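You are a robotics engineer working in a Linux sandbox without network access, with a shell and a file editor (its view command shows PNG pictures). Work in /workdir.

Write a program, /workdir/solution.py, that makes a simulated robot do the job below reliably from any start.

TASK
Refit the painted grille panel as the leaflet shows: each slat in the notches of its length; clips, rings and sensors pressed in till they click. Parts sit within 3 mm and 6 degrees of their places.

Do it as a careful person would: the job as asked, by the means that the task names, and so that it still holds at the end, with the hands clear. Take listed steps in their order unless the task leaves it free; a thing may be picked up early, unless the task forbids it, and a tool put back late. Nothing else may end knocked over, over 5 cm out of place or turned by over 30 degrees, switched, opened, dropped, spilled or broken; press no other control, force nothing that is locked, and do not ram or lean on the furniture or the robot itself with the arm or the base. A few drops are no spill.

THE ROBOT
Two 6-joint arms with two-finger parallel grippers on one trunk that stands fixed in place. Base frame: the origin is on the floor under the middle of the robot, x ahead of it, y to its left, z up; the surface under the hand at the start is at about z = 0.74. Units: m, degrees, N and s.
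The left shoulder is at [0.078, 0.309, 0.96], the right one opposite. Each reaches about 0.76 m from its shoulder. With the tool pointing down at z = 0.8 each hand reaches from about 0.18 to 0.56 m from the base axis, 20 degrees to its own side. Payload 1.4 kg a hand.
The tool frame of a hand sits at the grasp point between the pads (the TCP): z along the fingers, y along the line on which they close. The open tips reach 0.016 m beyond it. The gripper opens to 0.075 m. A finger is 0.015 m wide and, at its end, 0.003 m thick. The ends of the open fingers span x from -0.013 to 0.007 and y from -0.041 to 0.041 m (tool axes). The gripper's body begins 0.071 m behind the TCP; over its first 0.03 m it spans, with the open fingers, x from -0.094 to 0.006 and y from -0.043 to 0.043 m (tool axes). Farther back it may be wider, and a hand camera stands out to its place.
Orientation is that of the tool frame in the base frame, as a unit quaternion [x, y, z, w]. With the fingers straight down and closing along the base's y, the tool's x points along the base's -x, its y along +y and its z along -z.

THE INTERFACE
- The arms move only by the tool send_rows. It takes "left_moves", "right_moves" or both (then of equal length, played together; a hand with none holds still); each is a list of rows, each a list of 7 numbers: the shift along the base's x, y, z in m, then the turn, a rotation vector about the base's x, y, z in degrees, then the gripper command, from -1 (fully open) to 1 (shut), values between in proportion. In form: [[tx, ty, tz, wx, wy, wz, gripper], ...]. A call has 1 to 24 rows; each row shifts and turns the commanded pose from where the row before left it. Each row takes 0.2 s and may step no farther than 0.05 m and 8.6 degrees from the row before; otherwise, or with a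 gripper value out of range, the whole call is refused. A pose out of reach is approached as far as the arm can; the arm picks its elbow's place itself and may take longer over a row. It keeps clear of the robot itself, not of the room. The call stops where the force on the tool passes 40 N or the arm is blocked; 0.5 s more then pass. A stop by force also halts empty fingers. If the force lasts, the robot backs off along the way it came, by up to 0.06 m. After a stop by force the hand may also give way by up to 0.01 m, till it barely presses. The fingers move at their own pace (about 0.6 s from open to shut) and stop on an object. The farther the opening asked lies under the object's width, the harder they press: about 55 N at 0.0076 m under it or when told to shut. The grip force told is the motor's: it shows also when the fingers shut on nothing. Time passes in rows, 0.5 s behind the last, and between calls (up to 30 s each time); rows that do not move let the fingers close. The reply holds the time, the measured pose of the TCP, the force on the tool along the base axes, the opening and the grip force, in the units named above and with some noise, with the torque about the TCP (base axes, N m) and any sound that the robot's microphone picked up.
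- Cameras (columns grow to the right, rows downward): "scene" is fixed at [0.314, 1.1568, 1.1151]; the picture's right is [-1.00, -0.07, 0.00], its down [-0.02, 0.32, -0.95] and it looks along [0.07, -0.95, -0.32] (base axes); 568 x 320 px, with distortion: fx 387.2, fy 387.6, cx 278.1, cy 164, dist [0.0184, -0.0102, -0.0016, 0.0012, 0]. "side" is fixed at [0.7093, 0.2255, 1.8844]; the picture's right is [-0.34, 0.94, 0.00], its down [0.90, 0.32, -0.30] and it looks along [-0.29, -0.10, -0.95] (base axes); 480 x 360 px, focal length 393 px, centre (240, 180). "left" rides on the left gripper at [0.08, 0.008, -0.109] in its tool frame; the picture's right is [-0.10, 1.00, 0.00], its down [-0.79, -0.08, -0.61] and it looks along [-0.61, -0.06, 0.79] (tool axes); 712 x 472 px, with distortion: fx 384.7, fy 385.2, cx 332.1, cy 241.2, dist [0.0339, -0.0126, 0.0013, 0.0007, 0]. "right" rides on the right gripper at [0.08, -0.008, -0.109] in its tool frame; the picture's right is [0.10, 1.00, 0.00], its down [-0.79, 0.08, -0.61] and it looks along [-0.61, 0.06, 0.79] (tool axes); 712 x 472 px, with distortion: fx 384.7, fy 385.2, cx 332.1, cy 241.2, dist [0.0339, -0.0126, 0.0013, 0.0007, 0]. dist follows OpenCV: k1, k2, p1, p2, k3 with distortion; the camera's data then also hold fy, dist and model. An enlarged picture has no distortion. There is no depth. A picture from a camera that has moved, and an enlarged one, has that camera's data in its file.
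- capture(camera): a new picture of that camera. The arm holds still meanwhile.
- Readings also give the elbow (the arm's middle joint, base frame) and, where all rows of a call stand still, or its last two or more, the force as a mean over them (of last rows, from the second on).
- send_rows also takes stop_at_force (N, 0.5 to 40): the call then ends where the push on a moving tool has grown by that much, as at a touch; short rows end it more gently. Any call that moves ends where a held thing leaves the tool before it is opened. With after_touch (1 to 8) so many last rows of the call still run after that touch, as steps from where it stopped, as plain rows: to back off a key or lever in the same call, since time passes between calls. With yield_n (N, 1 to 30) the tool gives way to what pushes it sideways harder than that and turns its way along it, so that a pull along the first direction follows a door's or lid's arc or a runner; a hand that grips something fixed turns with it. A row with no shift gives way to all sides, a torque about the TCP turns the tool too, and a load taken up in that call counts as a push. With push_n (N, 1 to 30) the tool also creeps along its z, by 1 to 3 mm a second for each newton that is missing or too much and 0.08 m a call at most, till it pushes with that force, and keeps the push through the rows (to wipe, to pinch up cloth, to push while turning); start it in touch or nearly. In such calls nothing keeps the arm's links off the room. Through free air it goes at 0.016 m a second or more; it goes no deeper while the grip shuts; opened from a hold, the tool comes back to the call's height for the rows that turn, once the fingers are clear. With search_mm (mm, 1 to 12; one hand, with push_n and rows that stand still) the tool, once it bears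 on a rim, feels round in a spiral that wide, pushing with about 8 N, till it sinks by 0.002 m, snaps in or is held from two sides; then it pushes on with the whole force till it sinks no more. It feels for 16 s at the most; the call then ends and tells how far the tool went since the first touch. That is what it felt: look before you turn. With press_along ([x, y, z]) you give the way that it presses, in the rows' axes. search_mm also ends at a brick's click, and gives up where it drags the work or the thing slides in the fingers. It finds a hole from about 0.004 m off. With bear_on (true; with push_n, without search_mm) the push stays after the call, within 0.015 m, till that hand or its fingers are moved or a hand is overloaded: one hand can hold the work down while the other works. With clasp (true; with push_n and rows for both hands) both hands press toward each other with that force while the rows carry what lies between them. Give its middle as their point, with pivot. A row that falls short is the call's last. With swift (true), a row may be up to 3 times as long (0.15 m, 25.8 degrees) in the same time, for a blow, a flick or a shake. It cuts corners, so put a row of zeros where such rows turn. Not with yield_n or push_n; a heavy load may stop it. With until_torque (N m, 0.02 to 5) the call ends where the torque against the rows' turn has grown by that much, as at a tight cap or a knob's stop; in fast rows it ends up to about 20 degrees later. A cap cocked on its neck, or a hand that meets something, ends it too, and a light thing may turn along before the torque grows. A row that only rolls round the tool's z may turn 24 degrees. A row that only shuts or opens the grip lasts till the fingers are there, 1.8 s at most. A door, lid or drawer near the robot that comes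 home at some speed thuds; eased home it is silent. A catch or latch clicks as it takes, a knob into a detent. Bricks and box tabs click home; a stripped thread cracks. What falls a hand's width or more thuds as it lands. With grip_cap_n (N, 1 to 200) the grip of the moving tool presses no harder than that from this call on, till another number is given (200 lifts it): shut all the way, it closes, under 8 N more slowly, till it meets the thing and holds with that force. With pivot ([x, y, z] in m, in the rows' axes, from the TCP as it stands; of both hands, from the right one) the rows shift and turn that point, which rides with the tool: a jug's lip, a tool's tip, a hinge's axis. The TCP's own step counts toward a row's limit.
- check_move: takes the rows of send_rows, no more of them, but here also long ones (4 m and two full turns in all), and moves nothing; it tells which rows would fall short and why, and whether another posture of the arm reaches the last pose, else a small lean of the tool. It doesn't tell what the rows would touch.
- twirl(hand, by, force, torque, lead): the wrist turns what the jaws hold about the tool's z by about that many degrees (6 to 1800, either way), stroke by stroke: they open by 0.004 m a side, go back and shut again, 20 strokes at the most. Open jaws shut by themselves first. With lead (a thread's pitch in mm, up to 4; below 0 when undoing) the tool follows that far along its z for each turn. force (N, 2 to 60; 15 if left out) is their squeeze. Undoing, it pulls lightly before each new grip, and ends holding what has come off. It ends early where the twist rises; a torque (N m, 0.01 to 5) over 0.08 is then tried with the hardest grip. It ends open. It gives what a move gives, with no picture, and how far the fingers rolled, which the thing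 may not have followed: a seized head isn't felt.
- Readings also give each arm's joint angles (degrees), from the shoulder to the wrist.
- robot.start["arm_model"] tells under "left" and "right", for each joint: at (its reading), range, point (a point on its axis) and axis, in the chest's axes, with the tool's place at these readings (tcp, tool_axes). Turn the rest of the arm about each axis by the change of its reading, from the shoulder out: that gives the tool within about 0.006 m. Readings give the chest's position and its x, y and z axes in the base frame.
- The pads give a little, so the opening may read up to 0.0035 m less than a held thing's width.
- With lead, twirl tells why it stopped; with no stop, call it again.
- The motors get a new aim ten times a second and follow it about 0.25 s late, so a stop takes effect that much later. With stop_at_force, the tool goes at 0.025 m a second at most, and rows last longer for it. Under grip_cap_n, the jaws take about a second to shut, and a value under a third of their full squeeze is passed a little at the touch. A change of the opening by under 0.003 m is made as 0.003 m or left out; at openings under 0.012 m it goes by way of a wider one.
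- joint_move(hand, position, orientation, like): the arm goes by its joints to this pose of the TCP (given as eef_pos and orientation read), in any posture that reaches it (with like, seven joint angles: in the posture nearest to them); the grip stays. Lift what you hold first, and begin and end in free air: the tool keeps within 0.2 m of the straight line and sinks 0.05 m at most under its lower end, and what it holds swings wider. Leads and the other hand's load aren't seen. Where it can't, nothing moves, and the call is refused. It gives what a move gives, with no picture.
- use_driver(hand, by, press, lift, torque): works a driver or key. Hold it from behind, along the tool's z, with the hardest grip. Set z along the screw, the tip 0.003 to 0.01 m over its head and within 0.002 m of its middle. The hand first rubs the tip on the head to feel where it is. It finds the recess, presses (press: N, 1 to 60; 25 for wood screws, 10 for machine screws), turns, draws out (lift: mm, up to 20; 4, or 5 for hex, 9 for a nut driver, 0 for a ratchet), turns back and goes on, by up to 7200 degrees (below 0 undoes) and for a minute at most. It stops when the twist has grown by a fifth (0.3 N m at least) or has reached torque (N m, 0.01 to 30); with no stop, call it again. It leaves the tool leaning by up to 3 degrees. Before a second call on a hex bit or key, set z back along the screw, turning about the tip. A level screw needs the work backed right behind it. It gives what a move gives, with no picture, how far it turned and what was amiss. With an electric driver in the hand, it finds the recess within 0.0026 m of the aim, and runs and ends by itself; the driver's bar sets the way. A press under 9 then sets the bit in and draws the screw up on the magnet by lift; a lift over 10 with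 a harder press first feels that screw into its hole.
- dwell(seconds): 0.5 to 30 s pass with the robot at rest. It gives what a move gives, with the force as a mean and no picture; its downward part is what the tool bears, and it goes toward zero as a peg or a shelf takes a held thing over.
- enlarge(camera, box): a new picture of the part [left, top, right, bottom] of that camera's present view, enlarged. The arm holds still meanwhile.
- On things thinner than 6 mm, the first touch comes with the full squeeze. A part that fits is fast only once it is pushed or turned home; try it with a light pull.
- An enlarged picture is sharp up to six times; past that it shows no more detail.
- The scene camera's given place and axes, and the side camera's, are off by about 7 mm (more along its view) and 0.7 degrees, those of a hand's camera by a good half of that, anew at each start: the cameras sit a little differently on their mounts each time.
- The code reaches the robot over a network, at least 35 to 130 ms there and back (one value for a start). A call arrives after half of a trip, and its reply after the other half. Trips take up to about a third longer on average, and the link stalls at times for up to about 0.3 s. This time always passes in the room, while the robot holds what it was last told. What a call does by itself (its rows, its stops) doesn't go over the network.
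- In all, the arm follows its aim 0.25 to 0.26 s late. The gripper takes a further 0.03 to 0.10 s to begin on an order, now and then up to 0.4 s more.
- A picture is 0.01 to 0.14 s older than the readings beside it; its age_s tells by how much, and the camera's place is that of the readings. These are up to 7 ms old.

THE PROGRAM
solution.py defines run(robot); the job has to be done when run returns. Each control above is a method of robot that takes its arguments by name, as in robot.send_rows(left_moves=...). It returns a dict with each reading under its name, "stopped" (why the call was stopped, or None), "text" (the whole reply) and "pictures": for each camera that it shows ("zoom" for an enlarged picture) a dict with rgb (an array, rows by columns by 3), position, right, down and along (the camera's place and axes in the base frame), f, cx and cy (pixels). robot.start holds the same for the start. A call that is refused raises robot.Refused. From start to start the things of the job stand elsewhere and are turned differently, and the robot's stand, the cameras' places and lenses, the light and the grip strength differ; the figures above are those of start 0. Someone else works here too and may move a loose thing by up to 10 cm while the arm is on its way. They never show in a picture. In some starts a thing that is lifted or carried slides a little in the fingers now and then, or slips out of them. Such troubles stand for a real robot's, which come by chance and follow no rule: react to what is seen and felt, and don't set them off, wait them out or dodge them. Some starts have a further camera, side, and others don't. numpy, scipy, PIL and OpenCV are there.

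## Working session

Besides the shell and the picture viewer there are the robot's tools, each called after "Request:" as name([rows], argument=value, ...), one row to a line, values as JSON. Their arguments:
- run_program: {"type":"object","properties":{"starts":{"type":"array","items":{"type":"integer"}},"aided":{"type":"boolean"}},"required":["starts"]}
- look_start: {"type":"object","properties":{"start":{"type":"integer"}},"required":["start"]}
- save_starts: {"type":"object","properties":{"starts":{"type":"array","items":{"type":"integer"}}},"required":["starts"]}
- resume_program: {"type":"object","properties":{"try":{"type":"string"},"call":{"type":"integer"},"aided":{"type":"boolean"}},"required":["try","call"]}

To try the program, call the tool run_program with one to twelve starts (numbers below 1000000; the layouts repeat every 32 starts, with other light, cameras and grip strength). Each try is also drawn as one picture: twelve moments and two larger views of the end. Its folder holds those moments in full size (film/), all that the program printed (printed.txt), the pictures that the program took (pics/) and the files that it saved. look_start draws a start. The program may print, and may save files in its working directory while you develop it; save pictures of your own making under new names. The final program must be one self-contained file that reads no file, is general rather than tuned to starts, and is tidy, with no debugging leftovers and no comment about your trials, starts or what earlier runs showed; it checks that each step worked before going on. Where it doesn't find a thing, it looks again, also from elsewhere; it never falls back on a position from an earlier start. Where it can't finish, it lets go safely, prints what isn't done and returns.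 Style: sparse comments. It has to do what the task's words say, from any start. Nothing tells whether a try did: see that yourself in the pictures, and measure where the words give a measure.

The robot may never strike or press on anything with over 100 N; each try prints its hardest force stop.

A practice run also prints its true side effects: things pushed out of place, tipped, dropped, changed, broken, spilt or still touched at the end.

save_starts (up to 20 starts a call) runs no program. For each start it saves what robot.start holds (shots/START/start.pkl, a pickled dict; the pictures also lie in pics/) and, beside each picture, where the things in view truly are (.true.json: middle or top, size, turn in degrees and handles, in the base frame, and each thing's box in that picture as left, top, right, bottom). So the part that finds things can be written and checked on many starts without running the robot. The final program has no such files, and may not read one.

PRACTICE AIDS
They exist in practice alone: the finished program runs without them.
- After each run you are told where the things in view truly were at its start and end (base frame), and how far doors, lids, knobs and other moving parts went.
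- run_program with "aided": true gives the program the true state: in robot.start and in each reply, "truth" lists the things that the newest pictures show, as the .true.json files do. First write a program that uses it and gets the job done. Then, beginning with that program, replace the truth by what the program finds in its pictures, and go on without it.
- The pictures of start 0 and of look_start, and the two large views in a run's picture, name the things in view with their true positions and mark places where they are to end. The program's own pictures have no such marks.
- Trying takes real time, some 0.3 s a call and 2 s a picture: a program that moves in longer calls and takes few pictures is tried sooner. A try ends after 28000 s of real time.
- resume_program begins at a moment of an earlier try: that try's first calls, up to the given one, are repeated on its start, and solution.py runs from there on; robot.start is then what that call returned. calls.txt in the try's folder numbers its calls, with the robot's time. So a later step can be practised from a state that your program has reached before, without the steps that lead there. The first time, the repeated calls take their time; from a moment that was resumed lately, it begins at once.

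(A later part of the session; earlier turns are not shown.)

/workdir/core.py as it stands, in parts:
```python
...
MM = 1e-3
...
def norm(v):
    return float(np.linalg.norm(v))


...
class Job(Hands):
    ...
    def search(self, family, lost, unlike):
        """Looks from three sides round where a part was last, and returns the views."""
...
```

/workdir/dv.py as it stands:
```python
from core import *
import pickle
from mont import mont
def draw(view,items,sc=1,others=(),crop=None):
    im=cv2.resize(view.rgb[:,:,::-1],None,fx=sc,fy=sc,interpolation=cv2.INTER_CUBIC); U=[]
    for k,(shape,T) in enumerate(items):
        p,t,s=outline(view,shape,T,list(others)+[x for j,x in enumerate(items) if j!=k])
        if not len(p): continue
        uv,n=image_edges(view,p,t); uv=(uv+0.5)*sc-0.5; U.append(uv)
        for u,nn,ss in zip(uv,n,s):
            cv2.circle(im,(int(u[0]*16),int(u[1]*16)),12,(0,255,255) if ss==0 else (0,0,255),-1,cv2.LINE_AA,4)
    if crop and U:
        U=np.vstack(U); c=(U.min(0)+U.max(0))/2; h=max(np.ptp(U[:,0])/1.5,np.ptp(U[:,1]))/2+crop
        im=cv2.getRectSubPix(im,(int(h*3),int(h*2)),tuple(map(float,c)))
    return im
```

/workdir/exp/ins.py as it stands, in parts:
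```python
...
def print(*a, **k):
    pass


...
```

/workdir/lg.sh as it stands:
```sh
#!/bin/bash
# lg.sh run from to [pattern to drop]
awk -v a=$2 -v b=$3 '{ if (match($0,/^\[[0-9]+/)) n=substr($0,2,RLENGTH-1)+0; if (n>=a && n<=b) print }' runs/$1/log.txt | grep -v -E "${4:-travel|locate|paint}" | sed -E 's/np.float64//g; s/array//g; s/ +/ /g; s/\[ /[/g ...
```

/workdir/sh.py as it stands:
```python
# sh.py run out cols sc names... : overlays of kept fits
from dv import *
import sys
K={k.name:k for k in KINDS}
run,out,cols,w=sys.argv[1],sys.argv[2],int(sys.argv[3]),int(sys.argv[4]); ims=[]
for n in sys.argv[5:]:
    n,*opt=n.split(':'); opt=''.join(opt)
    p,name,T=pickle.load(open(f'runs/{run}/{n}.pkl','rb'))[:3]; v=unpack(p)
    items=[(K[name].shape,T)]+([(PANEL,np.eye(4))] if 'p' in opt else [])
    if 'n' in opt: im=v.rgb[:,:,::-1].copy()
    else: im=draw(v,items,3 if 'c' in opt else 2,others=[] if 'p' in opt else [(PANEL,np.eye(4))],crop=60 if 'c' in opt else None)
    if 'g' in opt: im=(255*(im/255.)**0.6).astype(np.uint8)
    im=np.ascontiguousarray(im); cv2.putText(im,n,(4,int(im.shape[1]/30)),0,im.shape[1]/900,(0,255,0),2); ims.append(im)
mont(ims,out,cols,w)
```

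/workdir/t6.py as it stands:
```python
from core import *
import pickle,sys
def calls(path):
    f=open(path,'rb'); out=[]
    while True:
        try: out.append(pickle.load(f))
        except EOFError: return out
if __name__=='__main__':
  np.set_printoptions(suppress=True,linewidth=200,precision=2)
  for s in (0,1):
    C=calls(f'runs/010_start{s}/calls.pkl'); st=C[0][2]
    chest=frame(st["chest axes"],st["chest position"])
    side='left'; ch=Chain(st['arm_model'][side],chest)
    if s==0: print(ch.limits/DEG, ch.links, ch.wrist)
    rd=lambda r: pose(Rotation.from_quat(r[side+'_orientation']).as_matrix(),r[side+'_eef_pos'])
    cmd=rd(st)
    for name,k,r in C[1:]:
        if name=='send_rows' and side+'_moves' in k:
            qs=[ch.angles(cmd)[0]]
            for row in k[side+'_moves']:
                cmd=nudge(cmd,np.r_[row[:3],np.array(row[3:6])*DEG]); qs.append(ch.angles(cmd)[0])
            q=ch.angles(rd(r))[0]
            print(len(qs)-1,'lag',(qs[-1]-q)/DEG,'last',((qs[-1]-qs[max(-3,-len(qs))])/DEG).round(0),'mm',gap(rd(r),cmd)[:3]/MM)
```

View /workdir/tmp/a.png

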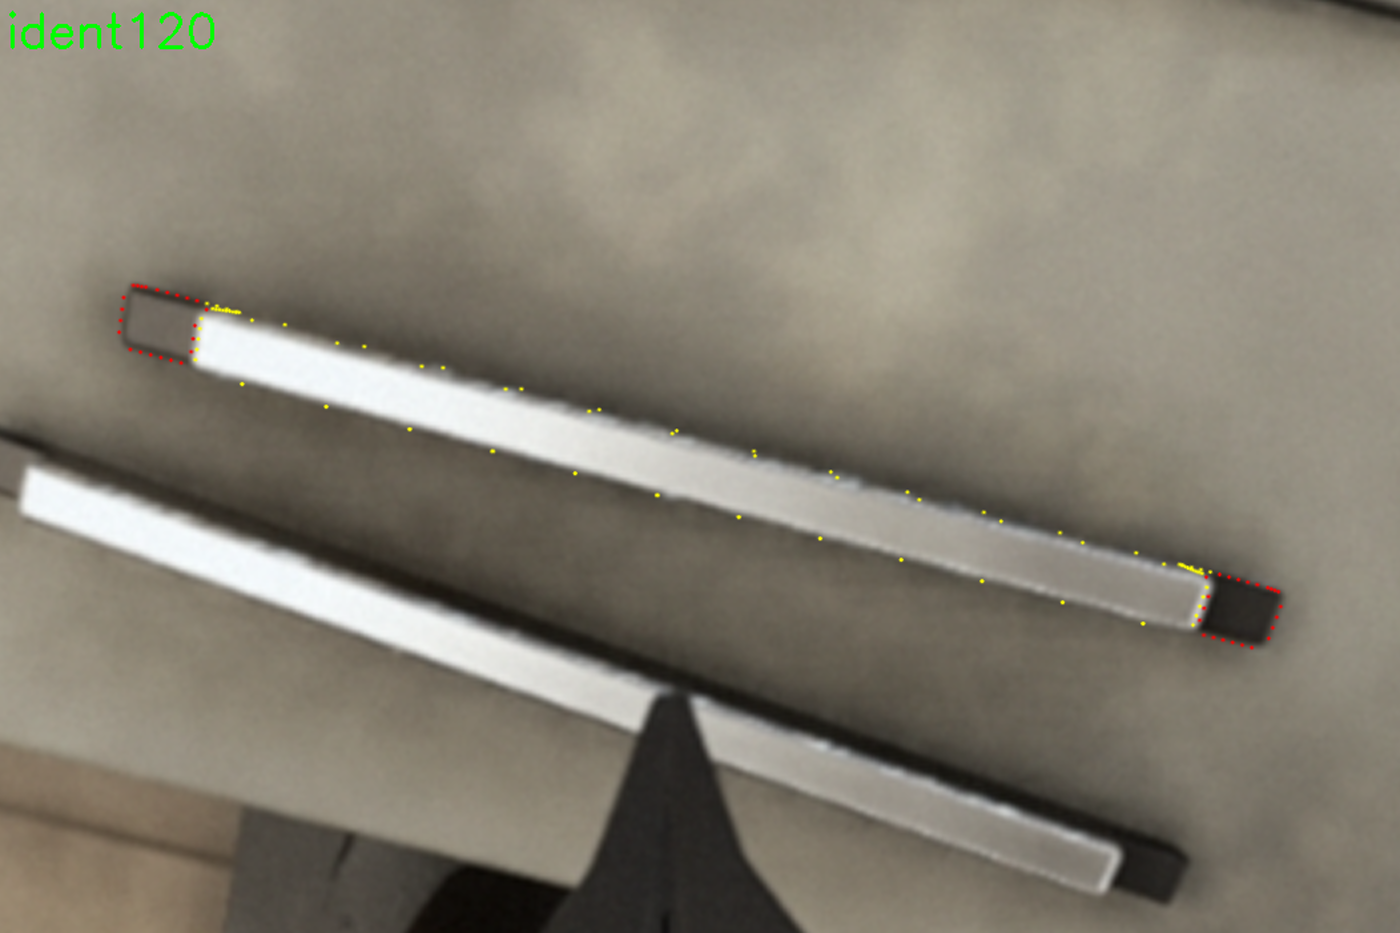

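```bash
cd /workdir && W=260 ./lg.sh 015_start10 860 878 "travel|paint|locate" | head -14; echo; grep -E "HEIGHT push|pushed|TROUBLE|SITS push" runs/015_start34/log.txt | sed -n '3,60p' | cut -c1-150; python3 - <<'E'
from t6 import *
for s in (10,34,39,11):
    C=calls(f'runs/015_start{s}/calls.pkl'); t=C[0][2]['truth']; t=t['things'] if isinstance(t,dict) else t
    print(s,[(x['centre'],x['yaw']) for x in t if x['name']=='push clip'])
E
```

```text
[861 1704s] push left 0.5 (-5, 0, 110)
[863 1704s] SITS push clip [(0.86, 39, (2.3)), (0.89, 39, (3.2))] 1.0 [True]
[863 1704s] truth-est [-6.9 24.0 5.3] z 0.777 tilt 0 est 0.5 yaw 
[867 1708s] heard snap
[867 1708s] pushed [-1.1 1.4 -4.9 -0.7 -0.1 0.3] True [1.2 3.6 14.7]
[867 1708s] truth-est [-6.9 24.0 4.3] z 0.776 tilt 0 est 0.5 yaw 
[869 1710s] costs [[inf, inf], [inf, inf]] 0 0 0
[869 1710s] staging left 168 inf 2.0 [-226.0 -149.]
[869 1710s] staging right 168 inf 2.0 [-226.0 -149.]
[869 1710s] TROUBLE a push clip lies where it can't be taken
[869 1710s] truth-est [4.4 27.5 4.4] z 0.749 tilt 90 est 90.2 yaw 
[874 1724s] wider 0.37 284 0.92 283
[875 1728s] SHORT None
[877 1729s] found [('push clip', False, 0.95, (0.95, 1.0, 59), [119.0, -94.0, -20.0], 90), ('push clip', False, 0.82, (0.85, 1.0, 14), [38.0, -50.0, -20.0], 93), ('push clip', False, 0.63, (0.74, 0.85, 18), [41.0, 22.0, -21.0], 88), ('push clip', True, 0.41, (

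[772 1589s] HEIGHT push clip 13.0
[780 1600s] HEIGHT push clip 1.6
[786 1614s] SITS push clip [(0.96, 34, np.float64(0.3)), (0.96, 34, np.float64(0.7))] 1.0 [True]
[789 1617s]   pushed [-0.8 -0.4 -2.6 -0.   0.1 -0.3] True [ 2.2 -0.3 22.8]
[829 1680s] HEIGHT push clip 2.8
[833 1685s] SITS push clip [(0.93, 31, np.float64(1.4)), (0.96, 31, np.float64(2.7))] 1.0 [True]
[837 1689s]   pushed [-0.4 -0.3 -2.8  0.5  0.3 -0.3] True [ 3.1 -0.2 21.4]
[841 1694s] TROUBLE a push clip isn't where it was
[880 1757s] HEIGHT push clip 12.1
[888 1766s] HEIGHT push clip 8.6
[893 1771s] HEIGHT push clip 11.6
[899 1778s] HEIGHT push clip 10.6
[910 1787s] HEIGHT push clip 10.7
[916 1794s] HEIGHT push clip 11.9
[923 1801s] HEIGHT push clip 11.4
[930 1808s] HEIGHT push clip 11.0
[940 1818s] HEIGHT push clip 7.3
[944 1824s] SITS push clip [(0.51, 38, np.float64(0.7)), (0.5, 39, np.float64(0.7))] 1.0 [True]
[948 1829s]   pushed [ 5.2 -2.8  2.5 -1.7 -2.   0.3] False [-2.1  0.6 22.1]
[952 1832s] SITS push clip [(0.52, 41, np.float64(1.1)), (0.51, 40, np.float64(2.3))] 1.0 [True]
[956 1836s]   pushed [ 3.7 -6.9  2.5 -2.6 -1.4 -0.2] False [-2.6  1.2 21.8]
[961 1840s] SITS push clip [(0.55, 40, np.float64(1.8)), (0.58, 40, np.float64(2.5))] 1.0 [True]
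[965 1844s]   pushed [ 2.7 -2.3  2.2 -1.3 -1.1 -0.2] False [-3.5  2.5 22.1]
[971 1853s] SITS push clip [(0.54, 96, np.float64(2.9)), (0.57, 95, np.float64(3.1))] 1.0 [True, True]
[1008 1913s] HEIGHT push clip 12.2
[1016 1924s] HEIGHT push clip 1.4
[1020 1930s] SITS push clip [(0.76, 38, np.float64(1.5)), (0.79, 38, np.float64(2.8))] 1.0 [True]
[1023 1934s]   pushed [-0.2 -1.5 -3.5 -1.4  0.1  0.2] True [-0.3  3.3 15.4]
10 [([0.425, 0.09, 0.749], -99.0), ([0.65, 0.057, 0.749], -130.0), ([0.396, -0.211, 0.749], 162.0), ([0.491, -0.159, 0.749], -123.0)]
34 [([0.377, 0.041, 0.749], -160.0), ([0.594, 0.045, 0.749], -137.0), ([0.368, 0.11, 0.749], 178.0), ([0.688, -0.107, 0.749], -15.0)]
39 [([0.607, -0.244, 0.749], 176.0), ([0.663, -0.084, 0.749], -140.0), ([0.579, -0.147, 0.75], -50.0), ([0.5, -0.23, 0.749], 134.0)]
11 [([0.51, -0.206, 0.749], 78.0), ([0.267, -0.176, 0.749], -96.0), ([0.321, -0.303, 0.749], -166.0), ([0.595, -0.003, 0.749], 22.0)]
```

```bash
cd /workdir && cat src/f_plan.py; cat t23.py; ls shots | tr '\n' ' '; ls runs/015_start10/film
```

```text
# ---------------------------------------------------------------- keeping clear of things

class Relief:
    """How high everything stands over the table, in whole mm on a 1 mm grid, widened by each of MARGINS."""

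    LOW, CELLS, MARGINS = np.array([-0.75, -0.9]), (1400, 1800), (0, 2, 5, 12)

    def __init__(self, placed, under=None):
        heights = np.zeros(self.CELLS, np.uint8) if under is None else under.maps[0].copy()
        for shape, T in placed:
            for corners, planes in zip(shape.corners, Scene([(shape, T)]).planes):
                cells = (apply(T, corners)[:, :2] - self.LOW) / MM
                low, high = np.clip([cells.min(0), cells.max(0) + 1], 0, self.CELLS).astype(int)
                x, y = (self.LOW[k] + (np.arange(low[k], high[k]) + 0.5) * MM for k in (0, 1))
                top, bottom = np.full((len(x), len(y)), 9.0), np.full((len(x), len(y)), -9.0)
                for a, b, c, d in np.unique(planes, axis=0):
                    level = -(a * x[:, None] + b * y + d) / (c if abs(c) > 1e-6 else 1e-6)
                    top, bottom = (np.minimum(top, level), bottom) if c > -1e-6 else (top, np.maximum(bottom, level))
                patch = heights[low[0]:high[0], low[1]:high[1]]
                patch[:] = np.maximum(patch, np.clip((top - TABLE) / MM + 0.5, 0, 255) * (top > bottom))
        self.maps = np.array([cv2.dilate(heights, cv2.getStructuringElement(cv2.MORPH_ELLIPSE, (2 * m + 1,) * 2)) for m in self.MARGINS])

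    def height(self, points, level=0):
        cell = np.clip((points[..., :2] - self.LOW) / MM, 0, np.array(self.CELLS) - 1).astype(np.int32)
        return self.maps[level, cell[..., 0], cell[..., 1]] * MM + TABLE

    def depth(self, poses, points, level, floor=TABLE):
        """How far points riding on each pose lie under the relief; those marked for it keep 5 mm more away."""
        wide = points[:, 3].astype(int)
        levels, result = np.maximum(level, 2 * wide), []
        for batch in batches(poses, 500):
            placed = apply(batch.astype(np.float32), points[:, :3])
            result.append((np.maximum(self.height(placed, levels), floor) + 5 * MM * wide - placed[..., 2]).max(1))
        return np.concatenate(result + [[]])


def tool_turn(yaw, tilt=0.0, lean=0.0):
    """yaw: where the camera faces. tilt: the fingers point ahead, the camera dips. lean: they point aside."""
    return spin(yaw) @ turn(1, -tilt) @ turn(0, lean) @ turn(1, np.pi)


def strain(arm, poses):
    """What poses cost for being near the arm's limits; infinite beyond them."""
    q, short = arm.calibration.angles(arm.side, poses)
    slack = arm.chain.slack(q)
    return np.where((short > 0) | (slack < 3 * DEG), np.inf, 2 * np.maximum(1 - slack / (18 * DEG), 0) ** 2)


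def route(arm, goal, points, relief, above=14 * MM):
    """Legs of poses that take the hand and its load to goal over everything in between, or None."""
    start = arm.tool
    ends = arm.calibration.angles(arm.side, np.array([start, goal]))[0]
    middle = ends.mean(0)
    tucked = np.r_[middle[0], 10 * DEG, 95 * DEG, 75 * DEG, 0, middle[5]]
    low, high = (arm.chain.limits + (5 * DEG, -5 * DEG)).T
    low[2] = 12 * DEG
    s = np.linspace(0, 1, 41)
    found = []
    for pull in (0, 0.4, 0.8):
        q = ends[0] + s[:, None] * (ends[1] - ends[0]) + pull * np.sin(np.pi * s)[:, None] * (tucked - middle)
        poses = arm.calibration.tool(arm.side, q)
        poses[:, 2, 3] = np.interp(s, (0, 1), (start[2, 3], goal[2, 3]))
        lowest = poses[:, 2, 3].copy()
        for _ in range(3):
            poses[:, 2, 3] = arch(poses[:, 2, 3] + np.maximum(relief.depth(poses, points, 3, TALLEST) + above, 0))
            q = arm.calibration.angles(arm.side, poses)[0]
            poses = arm.calibration.tool(arm.side, np.clip(q, low, high))
        if relief.depth(poses, points, 2).max() < -above / 2:
            found.append(((poses[:, 2, 3] - lowest).max() + 0.1 * pull + 0.5 * np.maximum(low - q, q - high).max().clip(0), poses))
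    if not found:
        return None
    poses = min(found, key=lambda item: item[0])[1]
    rises, sinks = norm(gap(start, poses[0])[:3]) > 3 * MM, norm(gap(goal, poses[-1])[:3]) > 3 * MM
    return [poses[:1]] * rises + [poses[1:] if sinks else [*poses[1:-1], goal]] + [[goal]] * sinks


def arch(heights):
    """The lowest curve over these heights that has no dip."""
    return np.minimum(np.maximum.accumulate(heights), np.maximum.accumulate(heights[::-1])[::-1])


def viewpoints(arm, targets, distance, points, relief):
    """Tool poses whose camera shows the targets just ahead of the fingertips, and what each costs."""
    target = targets.mean(0)
    radial = heading(target - apply(inv(arm.calibration.panel()), arm.chain.base))
    yaw, tilt, farther = grid(radial + span(110 * DEG, 22 * DEG), np.arange(-30, 41, 10) * DEG, (0.75, 1)).T
    poses = tool_turn(yaw, tilt)
    rays = poses[:, :3, :3] @ arm.mount[:3, :3] @ unit((0, -0.27, 1))
    poses[:, :3, 3] = target - rays * (distance * farther)[:, None] - poses[:, :3, :3] @ arm.mount[:3, 3]
    cost = strain(arm, poses) + 12 * (1 + rays[:, 2]) + 4 * (1 - farther)
    cost += 0.3 * np.abs(arm.calibration.angles(arm.side, poses)[0] - arm.q).max(1)
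    cost += 20 * (sharpness(arm.view(arm.lens), poses @ arm.mount, targets) == 0).mean(1)
    cost[relief.depth(poses, points, 3) > -12 * MM] = np.inf
    return poses, cost
# planning feasibility of every part in each surveyed layout
from core import *
import glob,re,os,sys,time
np.set_printoptions(suppress=True,linewidth=220,precision=1)
for run in sys.argv[1:]:
    folder=f'runs/{run}'
    states=sorted(int(re.findall(r'\d+',os.path.basename(f))[0]) for f in glob.glob(folder+'/state*.pkl'))
    try: b=offline(folder,states[0])
    except Exception as e: print(run,'skip',e); continue
    out=[]
    for fam in FAMILIES:
        while b.loose(fam):
            parts=b.loose(fam)[:1] if fam is SLATS else b.loose(fam)
            if not b.open_seats(parts[0].kind): parts[0].kind=[k for k in SLATS if b.open_seats(k)][0]
            cost,part,seat,arm,prices=b.choose(parts)
            s=f'{cost:.0f}'
            if cost>DETOUR: s+=f'/{b.staging(part,seat)[0]:.0f}'
            out.append(s); part.seat=seat; part.T=part.kind.seats[seat]
        out.append('|')
    print(run,' '.join(out),flush=True)
0 1 10 11 12 13 14 15 2 3 32 33 34 35 36 37 38 39 4 5 6 7 8 9 00_0s.png
01_52s.png
02_114s.png
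03_203s.png
04_318s.png
05_505s.png
06_743s.png
07_925s.png
08_1141s.png
09_1486s.png
10_1829s.png
11_2172s.png
```

```bash
cd /workdir && W=170 ./lg.sh 015_start34 839 975 "travel|paint|locate|sink|present|stock|BIAS" | head -70; python3 sh.py 015_start34 tmp/a.png 3 520 $(ls runs/015_start34 | grep -E "^(hold|seat|spot)(8[4-9]|9[0-7])[0-9]" | sed 's/.pkl//' | sort -k1.5n | awk 'NR%2==1' | head -9 | sed 's/$/:cg/')
```

```text
[839 1691s] costs [[inf, inf], [inf, inf]] 1 1 0
[839 1691s] staging left 168 3.2 2.0 [-220.0 88.]
[839 1691s] staging right 168 3.5 2.0 [-180.0 -72.]
[839 1691s] take left push clip cost 0.2 tilt (1, 0, -3) miss [-49.2 -234.9 -34.7 -0.0 -1.2 -3.1]
[841 1694s] spot push clip 0.06 (0.26, 0.22, 59) moved [8.9 -7.7 0.3] True
[841 1694s] TROUBLE a push clip isn't where it was
[841 1694s] truth-est [-49.4 -46.9 0.8] z 0.75 tilt 90 est 89.0 yaw 
[847 1708s] found [('push clip', False, 0.93, (0.93, 1.0, 45), [-155.0, -198.0, -21.0], 88), ('push clip', False, 0.57, (0.75, 0.88, 17), [42.0, -2.0, -20.0], 91), ('push
[847 1708s] costs [[inf, inf], [inf, inf]] 1 1 0
[847 1708s] staging left 168 3.2 2.0 [-220.0 88.]
[847 1708s] staging right 168 3.3 2.1 [-200.0 -153.]
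[847 1708s] take left push clip cost 0.2 tilt (2, 0, 17) miss [126.9 -18.6 -63.6 -9.9 36.3 3.9]
[849 1716s] spot push clip 0.95 (0.95, 1.0, 70) moved [-1.4 0.5 1.6] True
[849 1716s] take left push clip cost 0.2 tilt (-2, 0, 13) miss [-1.8 0.1 -2.0 -1.1 4.3 -3.8]
[853 1720s] at part [0.0 0.5 -0.2 -0.0 -0.1 -0.1]
[854 1721s] gripped 17.4
[856 1722s] hold 0.94 38 [0.1 0.1 -0.9 -0.0 -0.9 -0.1] width 17.4 True
[856 1722s] truth-est [-4.6 9.0 -1.9] z 0.774 tilt 90 est 91.2 yaw 
[856 1722s] put 0.0 (-1, 0, 90)
[859 1729s] hold 0.93 38 [0.0 0.0 -0.1 0.0 -0.0 -0.] width 17.4 True
[859 1729s] truth-est [-11.5 7.2 -0.2] z 0.772 tilt 89 est 89.8 yaw 
[861 1731s] laid down [0.3 -0.7 0.1 0.2 -0.1 0.1] [0.5 2.8 6.2]
[863 1734s] costs [[2.2, 2.2], [inf, inf]] 0 0 0
[863 1734s] take left push clip cost 2.2 tilt (-36, 0, 90) miss [2.0 12.4 6.3 -35.1 -0.1 0.]
[865 1736s] spot push clip 0.84 (0.84, 1.0, 70) moved [0.1 2.9 1.2] False
[865 1736s] take left push clip cost 2.4 tilt (-34, 0, 90) miss [-1.1 -0.1 0.3 2.2 0.0 0.]
[868 1740s] at part [-0.3 -0.3 -0.2 -0.1 -0.5 -0.]
[869 1741s] gripped 17.4
[871 1742s] hold 0.95 55 [1.9 0.1 0.0 0.0 0.1 -0.] width 17.4 False
[871 1742s] truth-est [-11.2 4.8 -0.7] z 0.773 tilt 90 est 90.6 yaw 
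[871 1742s] put 0.0 (57, 0, 0)
[874 1750s] hold 0.85 55 [-0.0 0.0 0.1 0.0 0.2 -0.] width 17.4 True
[874 1750s] truth-est [-7.6 14.1 1.5] z 0.798 tilt 0 est 0.9 yaw 
[878 1754s] dip 0 [-1.0 0.] [-0.2 -0.7 14.6 -0.0 -0.1 -0.1]
[880 1757s] HEIGHT push clip 12.1
[880 1757s] truth-est [-9.8 13.8 0.7] z 0.786 tilt 8 est 0.2 yaw 
[885 1761s] dip 1 [0.5 0.] [0.1 -0.8 14.1 0.1 0.1 0.1]
[888 1766s] HEIGHT push clip 8.6
[888 1766s] truth-est [-11.4 14.2 1.1] z 0.784 tilt 19 est 0.3 yaw 
[891 1768s] dip 2 [-2.5 0.5] [0.0 -0.1 14.9 -0.2 0.2 -0.3]
[893 1771s] HEIGHT push clip 11.6
[893 1771s] truth-est [-11.1 12.3 2.1] z 0.789 tilt 20 est 0.3 yaw 
[897 1774s] dip 3 [0.0 1.] [-0.4 0.3 14.0 0.0 0.0 0.]
[899 1778s] HEIGHT push clip 10.6
[899 1778s] truth-est [-11.1 13.4 1.6] z 0.787 tilt 19 est 0.5 yaw 
[900 1778s] put 0.0 (58, 0, 0)
[902 1779s] SLID? 0.41 48 0.72 39
[902 1779s] hold 0.72 39 [0.9 0.2 -3.0 0.4 -13.0 -0.4] width 17.4 True
[902 1779s] truth-est [-10.7 14.3 1.] z 0.795 tilt 20 est 12.8 yaw 
[904 1781s] hold 0.82 45 [0.2 0.0 -0.0 0.2 0.1 -0.1] width 17.4 True
[904 1781s] truth-est [-11.4 13.5 1.1] z 0.798 tilt 33 est 0.8 yaw 
[908 1784s] dip 4 [2.0 0.] [0.6 -0.9 14.7 -0.1 -0.3 -0.2]
[910 1787s] HEIGHT push clip 10.7
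[910 1787s] truth-est [-11.8 12.8 -0.1] z 0.786 tilt 33 est 0.5 yaw 
[914 1790s] dip 5 [-4.0 0.] [-0.3 0.1 14.9 -0.1 -0.1 0.]
[916 1794s] HEIGHT push clip 11.9
[916 1794s] truth-est [-11.9 13.5 0.9] z 0.788 tilt 36 est 0.4 yaw 
[921 1798s] dip 6 [1.5 1.] [-0.7 -0.4 13.8 -0.2 -0.3 -0.4]
[923 1801s] HEIGHT push clip 11.4
[923 1801s] truth-est [-11.8 13.7 1.3] z 0.788 tilt 36 est 0.5 yaw 
[928 1805s] dip 7 [-2.5 1.5] [-0.1 0.4 14.5 -0.1 -0.1 -0.1]
[930 1808s] HEIGHT push clip 11.0
[930 1808s] truth-est [-12.2 12.5 2.] z 0.788 tilt 41 est 0.5 yaw 
[931 1809s] put 0.0 (45, 1, 0)
[933 1809s] hold 0.67 46 [0.3 -0.0 0.0 0.1 -0.9 -0.1] width 17.4 True
[933 1809s] truth-est [-11.5 14.4 2.] z 0.795 tilt 42 est 0.6 yaw 
[937 1813s] dip 8 [-2.5 -1.5] [-1.5 -0.3 13.5 0.1 0.2 0.3]
[940 1818s] HEIGHT push clip 7.3
[940 1818s] truth-est [-12.9 12.4 3.6] z 0.786 tilt 52 est 0.5 yaw 
[942 1820s] push left 0.0 (0, 0, 110)
```

View /workdir/tmp/a.png

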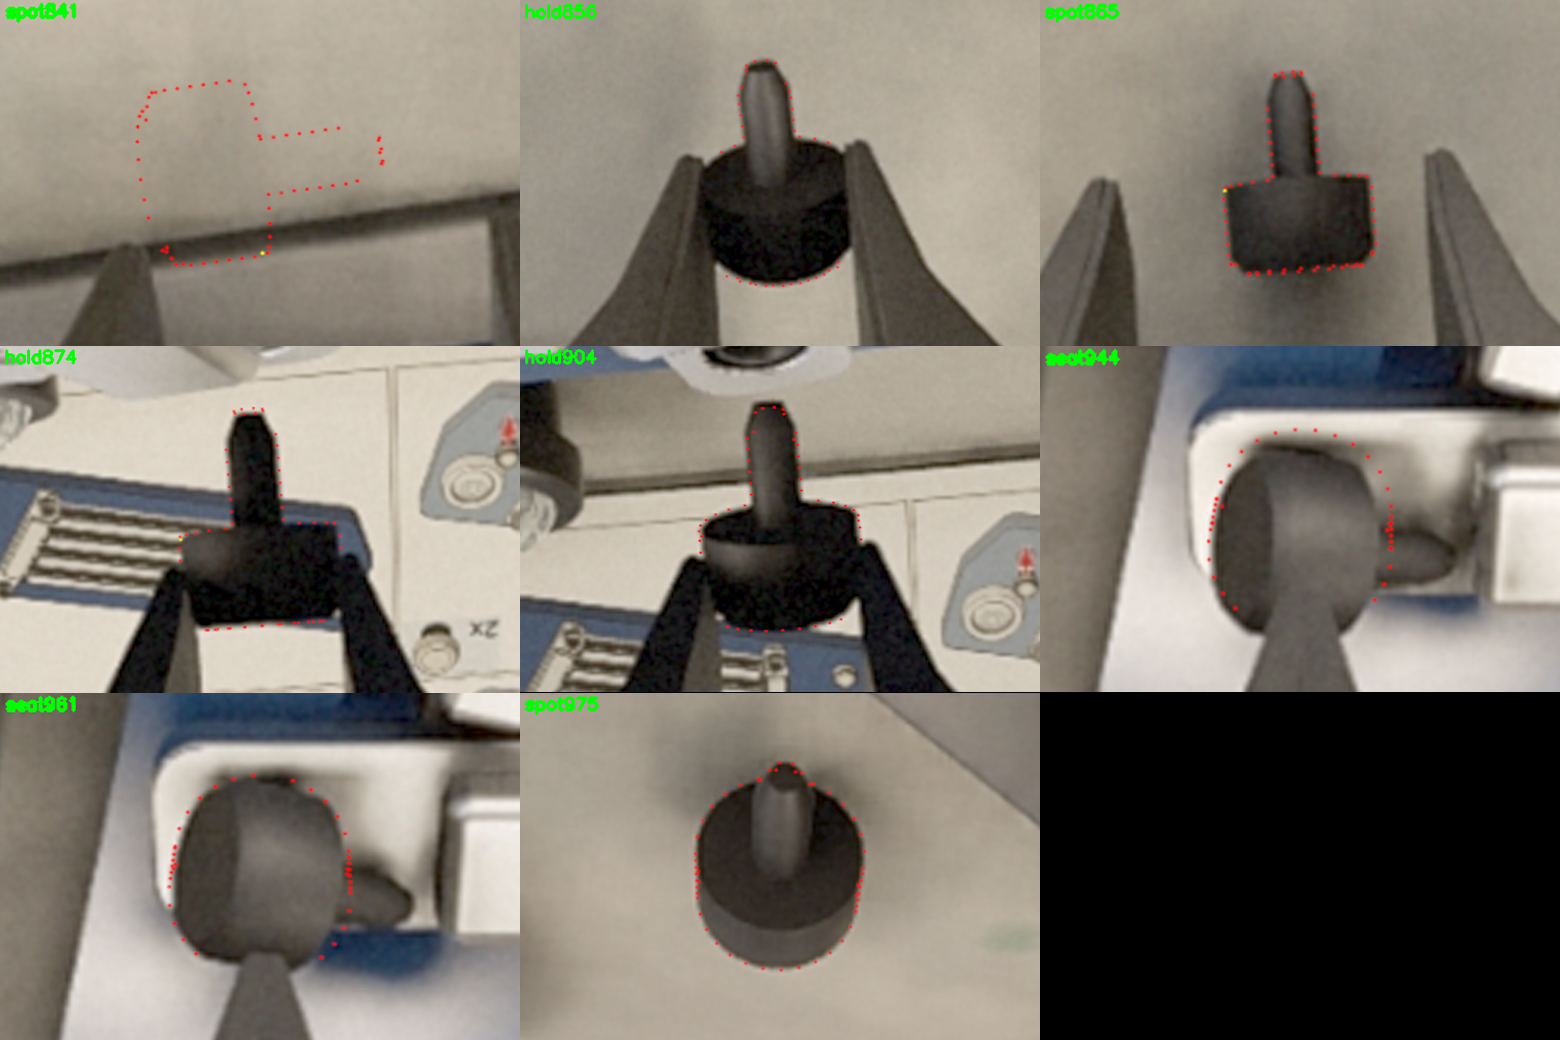

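```bash
cd /workdir && cat > t31.py <<'E'
# dips per round part, with true tilt after each
import re,sys
for run in sys.argv[1:]:
    L=open(f'runs/{run}/log.txt').read().split('\n'); cur=[]; tilt=''
    def flush():
        global cur
        if cur: print(run[:3]+run[9:],n0,kind,'tilt',tilt,' '.join(cur))
        cur=[]
    for i,l in enumerate(L):
        m=re.search(r'put \S+ \((-?\d+), (-?\d+), (-?\d+)',l)
        if m and not cur: tilt=m[1]+'/'+m[3]
        m=re.search(r'dip (\d+) \[(.*?)\]',l)
        if m:
            if m[1]=='0': flush(); n0=l.split()[0][1:]
            aim=','.join('%g'%float(x) for x in m[2].split())
        m=re.search(r'HEIGHT (push clip|parking sensor|fog light.*?) (\S+)$',l)
        if m:
            kind=m[1][-6:]; t=re.search(r'tilt (\S+)',L[i+1]); cur.append(f'({aim}){m[2]}t{t[1] if t else "?"}')
        if 'gripped' in l: flush()
    flush()
E
python3 t31.py 015_start{34,35,39,10,11} | cut -c1-330; python3 t31.py 014_start{0,1,4} | grep clip | cut -c1-200
```

```text
01534 770 h clip tilt -37/170 (-0.5,0)13.0t1 (-1,1)1.6t1
01534 825 h clip tilt 57/0 (-1,0)2.8t1
01534 878 h clip tilt 57/0 (-1,0)12.1t8 (0.5,0)8.6t19 (-2.5,0.5)11.6t20 (0,1)10.6t19 (2,0)10.7t33 (-4,0)11.9t36 (1.5,1)11.4t36 (-2.5,1.5)11.0t41 (-2.5,-1.5)7.3t52
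01534 1006 h clip tilt 55/-20 (-1,0.5)12.2t1 (-1.5,0.5)1.4t2
01535 774 h clip tilt 56/0 (-1,0)11.8t2 (0.5,0)1.2t0
01535 812 h clip tilt -53/142 (-1,0.5)0.9t3
01535 858 h clip tilt 56/0 (-1,0)1.2t0
01535 903 h clip tilt 55/0 (-1,0)1.6t0
01539 1048 h clip tilt 56/-3 (-1,0)0.5t1
01539 1118 h clip tilt -45/-130 (-0.5,-0.5)10.7t3 (-0.5,-1.5)10.8t3 (0,-0.5)2.4t3
01539 1220 h clip tilt 55/0 (-1,0)12.7t2 (-3,0)12.2t2 (1,0)12.4t2 (-2,1)2.3t1
01510 793 h clip tilt 55/30 (-1,-0.5)11.7t1 (-2,-1.5)0.8t1
01510 848 h clip tilt 57/0 (-1,0)1.9t1
01511 1051 h clip tilt 57/0 (-1,0)11.1t1 (-2,0)1.4t0
01511 1088 h clip tilt -54/140 (-0.5,0.5)2.5t1
01511 1135 h clip tilt 54/0 (-1,0)10.7t0 (-1.5,-0.5)2.2t0
01511 1192 h clip tilt 55/0 (-1,0)1.0t2
0140 244 h clip tilt 56/1 (0,0)1.3t2
0140 277 h clip tilt 59/71 (0,0)11.6t1 (0,0)12.2t1 (-0.8,0.4)11.6t1 (-1.2,0)11.4t1 (-1.2,-0.4)0.7t4
0140 355 h clip tilt 55/1 (0,0)12.2t1 (-0.4,0)12.0t2 (-0.4,0)12.1t2 (-0.4,0)11.6t2 (-0.4,0)11.4t1 (-0.8,1.2)11.9t1 (-0.8,0.8)11.8t1 (-0.4,-1.2)11.8t0 (-1.2,0.8)12.2t0 (-0.8,-1.6)12.2t1 (-0.8,-1.6)12.2
0140 456 h clip tilt 57/20 (0,0)11.9t3 (-0.4,0)11.8t3 (-0.4,0)11.5t3 (-0.4,0)11.3t1 (-0.4,0)0.7t2
0140 528 h clip tilt 53/1 (0,0)1.5t1
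0141 256 h clip tilt 60/10 (0,0)11.9t1 (0,0)12.2t0 (-0.4,-0.4)1.9t1
0141 338 h clip tilt -53/-148 (0,0)3.3t2
0141 384 h clip tilt 54/0 (0,0)12.1t1 (0,0)11.9t2 (0,0)12.0t1 (0,0)10.7t1 (-0.4,0)0.2t1
0141 457 h clip tilt 55/0 (0,0)12.2t6 (0.4,0.8)1.4t6
0144 288 h clip tilt 54/0 (0,0)14.0t1 (0,0)2.6t0
0144 361 h clip tilt 55/0 (0,0)1.9t1
0144 431 h clip tilt 54/-1 (0,0)13.5t1 (0,0)11.9t3 (0.8,0)12.2t2 (0.8,-0.4)12.9t3 (0.4,0)12.2t4 (0.4,-0.4)12.1t5 (0,0.8)10.1t7 (0.4,1.6)11.7t7 (-0.8,1.6)1.8t6
0144 532 h clip tilt 58/19 (0,0)12.3t0 (0,0)13.0t1 (-0.4,0)13.4t1 (-0.4,-0.4)13.1t1 (-0.4,-0.8)12.0t1 (-0.8,0)12.8t1 (-0.8,0)12.6t1 (-0.8,0)12.5t1 (-1.2,0)11.9t1 (-1.6,0.8)12.4t1 (-1.6,0.8)12.9t2 (-1.
```

```bash
cd /workdir && W=150 ./lg.sh 015_start39 975 1010 "travel|paint|locate|sink|present|stock|BIAS|found" | head -16; echo ...; W=150 ./lg.sh 015_start39 1070 1088 "travel|paint|locate|sink|present|stock|BIAS|found" | head -14;  echo ...; W=170 ./lg.sh 015_start39 1250 1302 "travel|paint|locate|sink|present|stock|BIAS|found|truth" | head -30; echo; W=150 ./lg.sh 015_start11 1098 1105 "travel|paint|locate|sink|present|stock|BIAS|found" | head -14
```

```text
[976 2211s] HEIGHT side trim -1.1 [1.4 0.1 -1.0 -0.3 -0.2 -0.] [3.1 1.7 3.4]
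[976 2211s] truth-est [3.1 -14.0 4.7] z 0.778 tilt 0 est 0.5 yaw -1.5
[978 2212s] SITS side trim [(0.76, 68, (1.3)), (0.77, 68, (1.5))] 1.0 [True]
[978 2212s] truth-est [4.5 -13.8 3.7] z 0.778 tilt 0 est 0.5 yaw -1.6
[982 2218s] wider 0.83 109 0.82 109
[984 2223s] SITS side trim [(0.75, 255, (1.3)), (0.76, 255, (1.3))] 1.0 [True, True]
[984 2223s] truth-est [4.4 -13.8 3.7] z 0.778 tilt 0 est 0.5 yaw -1.6
[984 2223s] costs [[inf, inf, inf, inf], [inf, inf, inf, inf], [inf, inf, 5.8, inf], [inf, inf, inf, inf]] 2 2 1
[984 2223s] take right push clip cost 5.8 tilt (40, 0, 46) miss [62.2 -103.3 -90.0 15.1 -13.6 -7.2]
[986 2226s] spot push clip 0.69 (0.69, 1.0, 52) moved [-8.6 -8.1 -0.8] True
[986 2226s] TROUBLE a push clip can't be reached as planned
[986 2226s] costs [[inf, inf, inf, inf], [inf, inf, inf, inf], [inf, inf, inf, inf], [inf, inf, inf, inf]] 1 1 0
[986 2226s] staging left 168 5.2 2.0 [-186.0 189.]
[986 2226s] staging right 168 3.2 2.0 [-226.0 -131.]
[986 2226s] take right push clip cost 0.2 tilt (1, 0, -46) miss [-59.0 -74.2 -5.3 0.8 43.3 -88.1]
[988 2232s] spot push clip 0.87 (0.87, 1.0, 70) moved [0.1 -1.2 0.3] False
...
[1070 2364s] hold 0.91 23 [-0.9 0.0 0.7 0.0 -0.8 0.1] width 17.5 False
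[1070 2364s] truth-est [-4.6 -16.6 2.9] z 0.772 tilt 90 est 91.3 yaw 
[1070 2364s] put 0.0 (29, 0, 60)
[1073 2372s] hold 0.63 22 [-0.0 -0.0 0.1 0.0 -0.1 0.] width 17.5 True
[1073 2372s] truth-est [3.3 -9.3 2.] z 0.769 tilt 89 est 90.1 yaw 
[1075 2374s] laid down [0.5 -0.6 -0.9 -0.0 0.2 -0.1] [-1.0 -0.2 0.6]
[1077 2377s] costs [[inf, inf, inf], [2.0, 2.2, 2.2], [inf, inf, inf]] 1 0 0
[1077 2377s] take left push clip cost 2.0 tilt (-36, 0, 60) miss [124.5 -482.0 -184.4 -31.8 20.6 7.7]
[1080 2387s] spot push clip 0.89 (0.89, 1.0, 69) moved [-3.4 0.2 2.2] True
[1080 2387s] take left push clip cost 2.2 tilt (-34, 0, 60) miss [-5.1 -0.3 3.0 1.7 -1.0 -0.1]
[1086 2393s] TROUBLE a push clip wasn't gripped
[1086 2393s] truth-est [4.8 -6.8 2.2] z 0.75 tilt 90 est 91.2 yaw 
...
[1251 2680s] heard snap
[1251 2680s] pushed [0.5 -0.3 -4.3 0.1 -0.1 0.3] True [-0.9 -0.9 14.]
[1253 2682s] costs [[inf]] 0 0 0
[1253 2682s] staging left 168 19.0 2.0 [-186.0 189.]
[1253 2682s] staging right 168 19.0 2.0 [-226.0 -131.]
[1253 2682s] take left push clip cost 16.0 tilt (-33, 0, 50) miss [123.0 -468.8 -181.3 -28.0 21.0 -2.5]
[1256 2692s] spot push clip 0.93 (0.93, 1.0, 42) moved [0.4 0.5 0.8] False
[1256 2692s] take left push clip cost 16.0 tilt (-33, 0, 60) miss [-1.3 -0.5 0.0 0.2 0.4 9.8]
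[1262 2699s] TROUBLE a push clip wasn't gripped
[1268 2710s] costs [[inf]] 0 0 0
[1268 2710s] staging left 168 19.0 2.0 [-186.0 189.]
[1268 2710s] staging right 168 19.0 2.0 [-200.0 28.]
[1268 2710s] take left push clip cost 16.0 tilt (-33, 0, -120) miss [-46.7 -14.3 -134.4 22.4 -25.9 39.3]
[1270 2717s] spot push clip 0.78 (0.78, 1.0, 43) moved [1.3 -0.1 1.9] False
[1270 2717s] take left push clip cost 16.0 tilt (-33, 0, -120) miss [1.0 2.2 2.4 -0.4 -0.9 0.3]
[1273 2721s] at part [-0.7 -0.3 0.5 -0.1 0.2 -0.]
[1274 2722s] gripped 17.5
[1276 2723s] hold 0.94 20 [-0.5 0.0 0.1 -0.0 1.1 -0.] width 17.5 False
[1276 2723s] put inf (16, -54, 83)
[1276 2723s] TROUBLE a push clip can't be put in place with this hold
[1281 2730s] TROUBLE a push clip was put back
[1287 2740s] costs [[inf]] 0 0 0
[1287 2740s] staging left 168 19.0 2.0 [-186.0 189.]
[1287 2740s] staging right 168 19.0 2.0 [-200.0 28.]
[1287 2740s] take right push clip cost 16.0 tilt (-33, 0, -30) miss [130.2 497.8 -188.4 28.1 28.9 22.6]
[1290 2753s] spot push clip 0.89 (0.89, 1.0, 40) moved [0.2 -1.7 1.5] True
[1290 2753s] take right push clip cost 16.0 tilt (-33, 0, 150) miss [-10.9 3.1 1.1 -0.5 -0.2 179.4]
[1293 2761s] spot push clip 0.89 (0.89, 1.0, 40) moved [1.2 0.7 1.6] False
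[1293 2761s] take right push clip cost 16.0 tilt (-33, 0, 129) miss [2.2 2.9 3.7 0.1 -0.3 -19.9]
[1295 2764s] spot push clip 0.85 (0.85, 1.0, 41) moved [-0.2 -1.0 1.4] False

[1100 2300s] heard snap
[1100 2300s] pushed [1.1 -0.5 -3.1 -0.3 -0.6 0.1] True [-0.4 3.1 16.8]
[1100 2300s] truth-est [6.8 3.3 1.8] z 0.776 tilt 0 est 0.6 yaw 
[1102 2302s] costs [[8.5, inf], [inf, inf]] 0 0 1
[1102 2302s] take right push clip cost 8.5 tilt (-27, -16, 6) miss [-90.7 -293.0 -33.7 -37.0 -0.7 -96.5]
[1104 2307s] spot push clip 0.89 (0.89, 1.0, 67) moved [-1.9 0.4 1.6] False
[1104 2307s] TROUBLE a push clip can't be reached as planned
[1104 2307s] costs [[inf, inf], [inf, inf]] 0 0 0
[1104 2307s] staging left 168 inf 2.0 [-200.0 -312.]
[1104 2307s] staging right 168 3.2 2.0 [-200.0 -312.]
[1104 2307s] take right push clip cost 0.2 tilt (-1, 0, 14) miss [-8.5 -14.8 0.8 22.4 -22.2 2.8]
```

```bash
cd /workdir && cat > t32.py <<'E'
# raw calls: sum of rows, reading, force, nearest thing of a name
from t6 import *
np.set_printoptions(suppress=True,linewidth=220,precision=1)
run,name,lo,hi=sys.argv[1],sys.argv[2],int(sys.argv[3]),int(sys.argv[4])
C=calls(f'runs/{run}/calls.pkl')
for n in range(lo,hi+1):
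    nm,k,r=C[n]
    if nm!='send_rows': print(n,nm); continue
    side=[x for x in k if x.endswith('_moves')][0][:-6]; rows=np.array(k[side+'_moves'])
    t=r.get('truth'); t=t['things'] if isinstance(t,dict) else t
    tcp=np.array(r[side+'_eef_pos']); t=[x for x in t if x['name']==name]
    t=min(t,key=lambda x:norm(np.array(x['centre'])-tcp)) if t else None
    print(n,side[0],len(rows),rows[:,:3].sum(0)/MM,'read',tcp/MM,'F',r[side+'_contact_force'],'w',round(r[side+'_gripper_width']/MM,1),(t['centre'],t['tilt'],t['yaw']) if t else '',r['stopped'] or '',r.get('heard',''))
E
python3 t32.py 015_start39 "push clip" 1079 1086; python3 t32.py 015_start39 "push clip" 1255 1262; python3 sh.py 015_start39 tmp/a.png 2 700 spot1080 spot1256
```

```text
1079 l 21 [ 123.9 -494.3 -179.1] read [316.7  -8.5 799.7] F [-0.6, 0.1, 1.1] w 31.1 ([0.307, -0.017, 0.75], 90, 150.0)  
1080 capture
1081 l 1 [-5.1 -0.7  3.1] read [309.9  -9.4 801.8] F [1.7, 0.0, -1.8] w 31.1 ([0.307, -0.017, 0.75], 90, 150.0)  
1082 l 1 [2.2 1.2 0.5] read [312.4  -7.6 803.3] F [3.3, -0.6, -1.4] w 31.1 ([0.307, -0.017, 0.75], 90, 150.0)  
1083 l 4 [ -0.5  -0.7 -35.3] read [306.9 -10.  776.3] F [-1.3, 2.6, 7.6] w 30.6 ([0.307, -0.017, 0.75], 90, 150.0)  
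1084 l 1 [0. 0. 0.] read [306.9 -10.1 776.3] F [-0.8, 2.4, 7.0] w 30.8 ([0.307, -0.017, 0.75], 90, 150.0)  
1085 l 3 [ 5.5  2.5 27. ] read [315.5  -5.9 794.4] F [0.6, 1.0, -1.4] w 31.1 ([0.307, -0.017, 0.75], 90, 150.0)  
1086 l 1 [-3.1 -1.7  8.9] read [312.8  -7.6 802.4] F [-0.8, 0.3, -0.6] w 31.1 ([0.307, -0.017, 0.75], 90, 150.0)  
1255 l 20 [ 122.8 -482.1 -177.6] read [313.7   4.5 802. ] F [-0.7, 0.3, 1.2] w 31.1 ([0.312, 0.005, 0.752], 180, 73.0)  
1256 capture
1257 l 2 [-1.4 -0.1  1.3] read [312.6   5.  801.7] F [1.4, -0.9, -1.7] w 31.1 ([0.312, 0.005, 0.752], 180, 73.0)  
1258 l 1 [0.7 0.7 1.2] read [313.1   5.6 803.3] F [0.7, -0.3, -0.9] w 31.1 ([0.312, 0.005, 0.752], 180, 73.0)  
1259 l 4 [  0.  -0. -37.] read [310.    3.  775.9] F [-2.5, 2.6, 7.1] w 30.8 ([0.312, 0.005, 0.752], 180, 73.0)  
1260 l 1 [0. 0. 0.] read [309.9   2.8 776. ] F [-2.2, 1.2, 7.1] w 30.8 ([0.312, 0.005, 0.752], 180, 73.0)  
1261 l 3 [ 3.2  2.8 27.3] read [317.2   7.3 794.8] F [2.3, -0.5, -2.5] w 31.1 ([0.312, 0.005, 0.752], 180, 73.0)  
1262 l 1 [-4.1 -1.7  8.5] read [313.6   5.9 801.6] F [1.9, -0.7, -1.7] w 31.1 ([0.312, 0.005, 0.752], 180, 73.0)  
```

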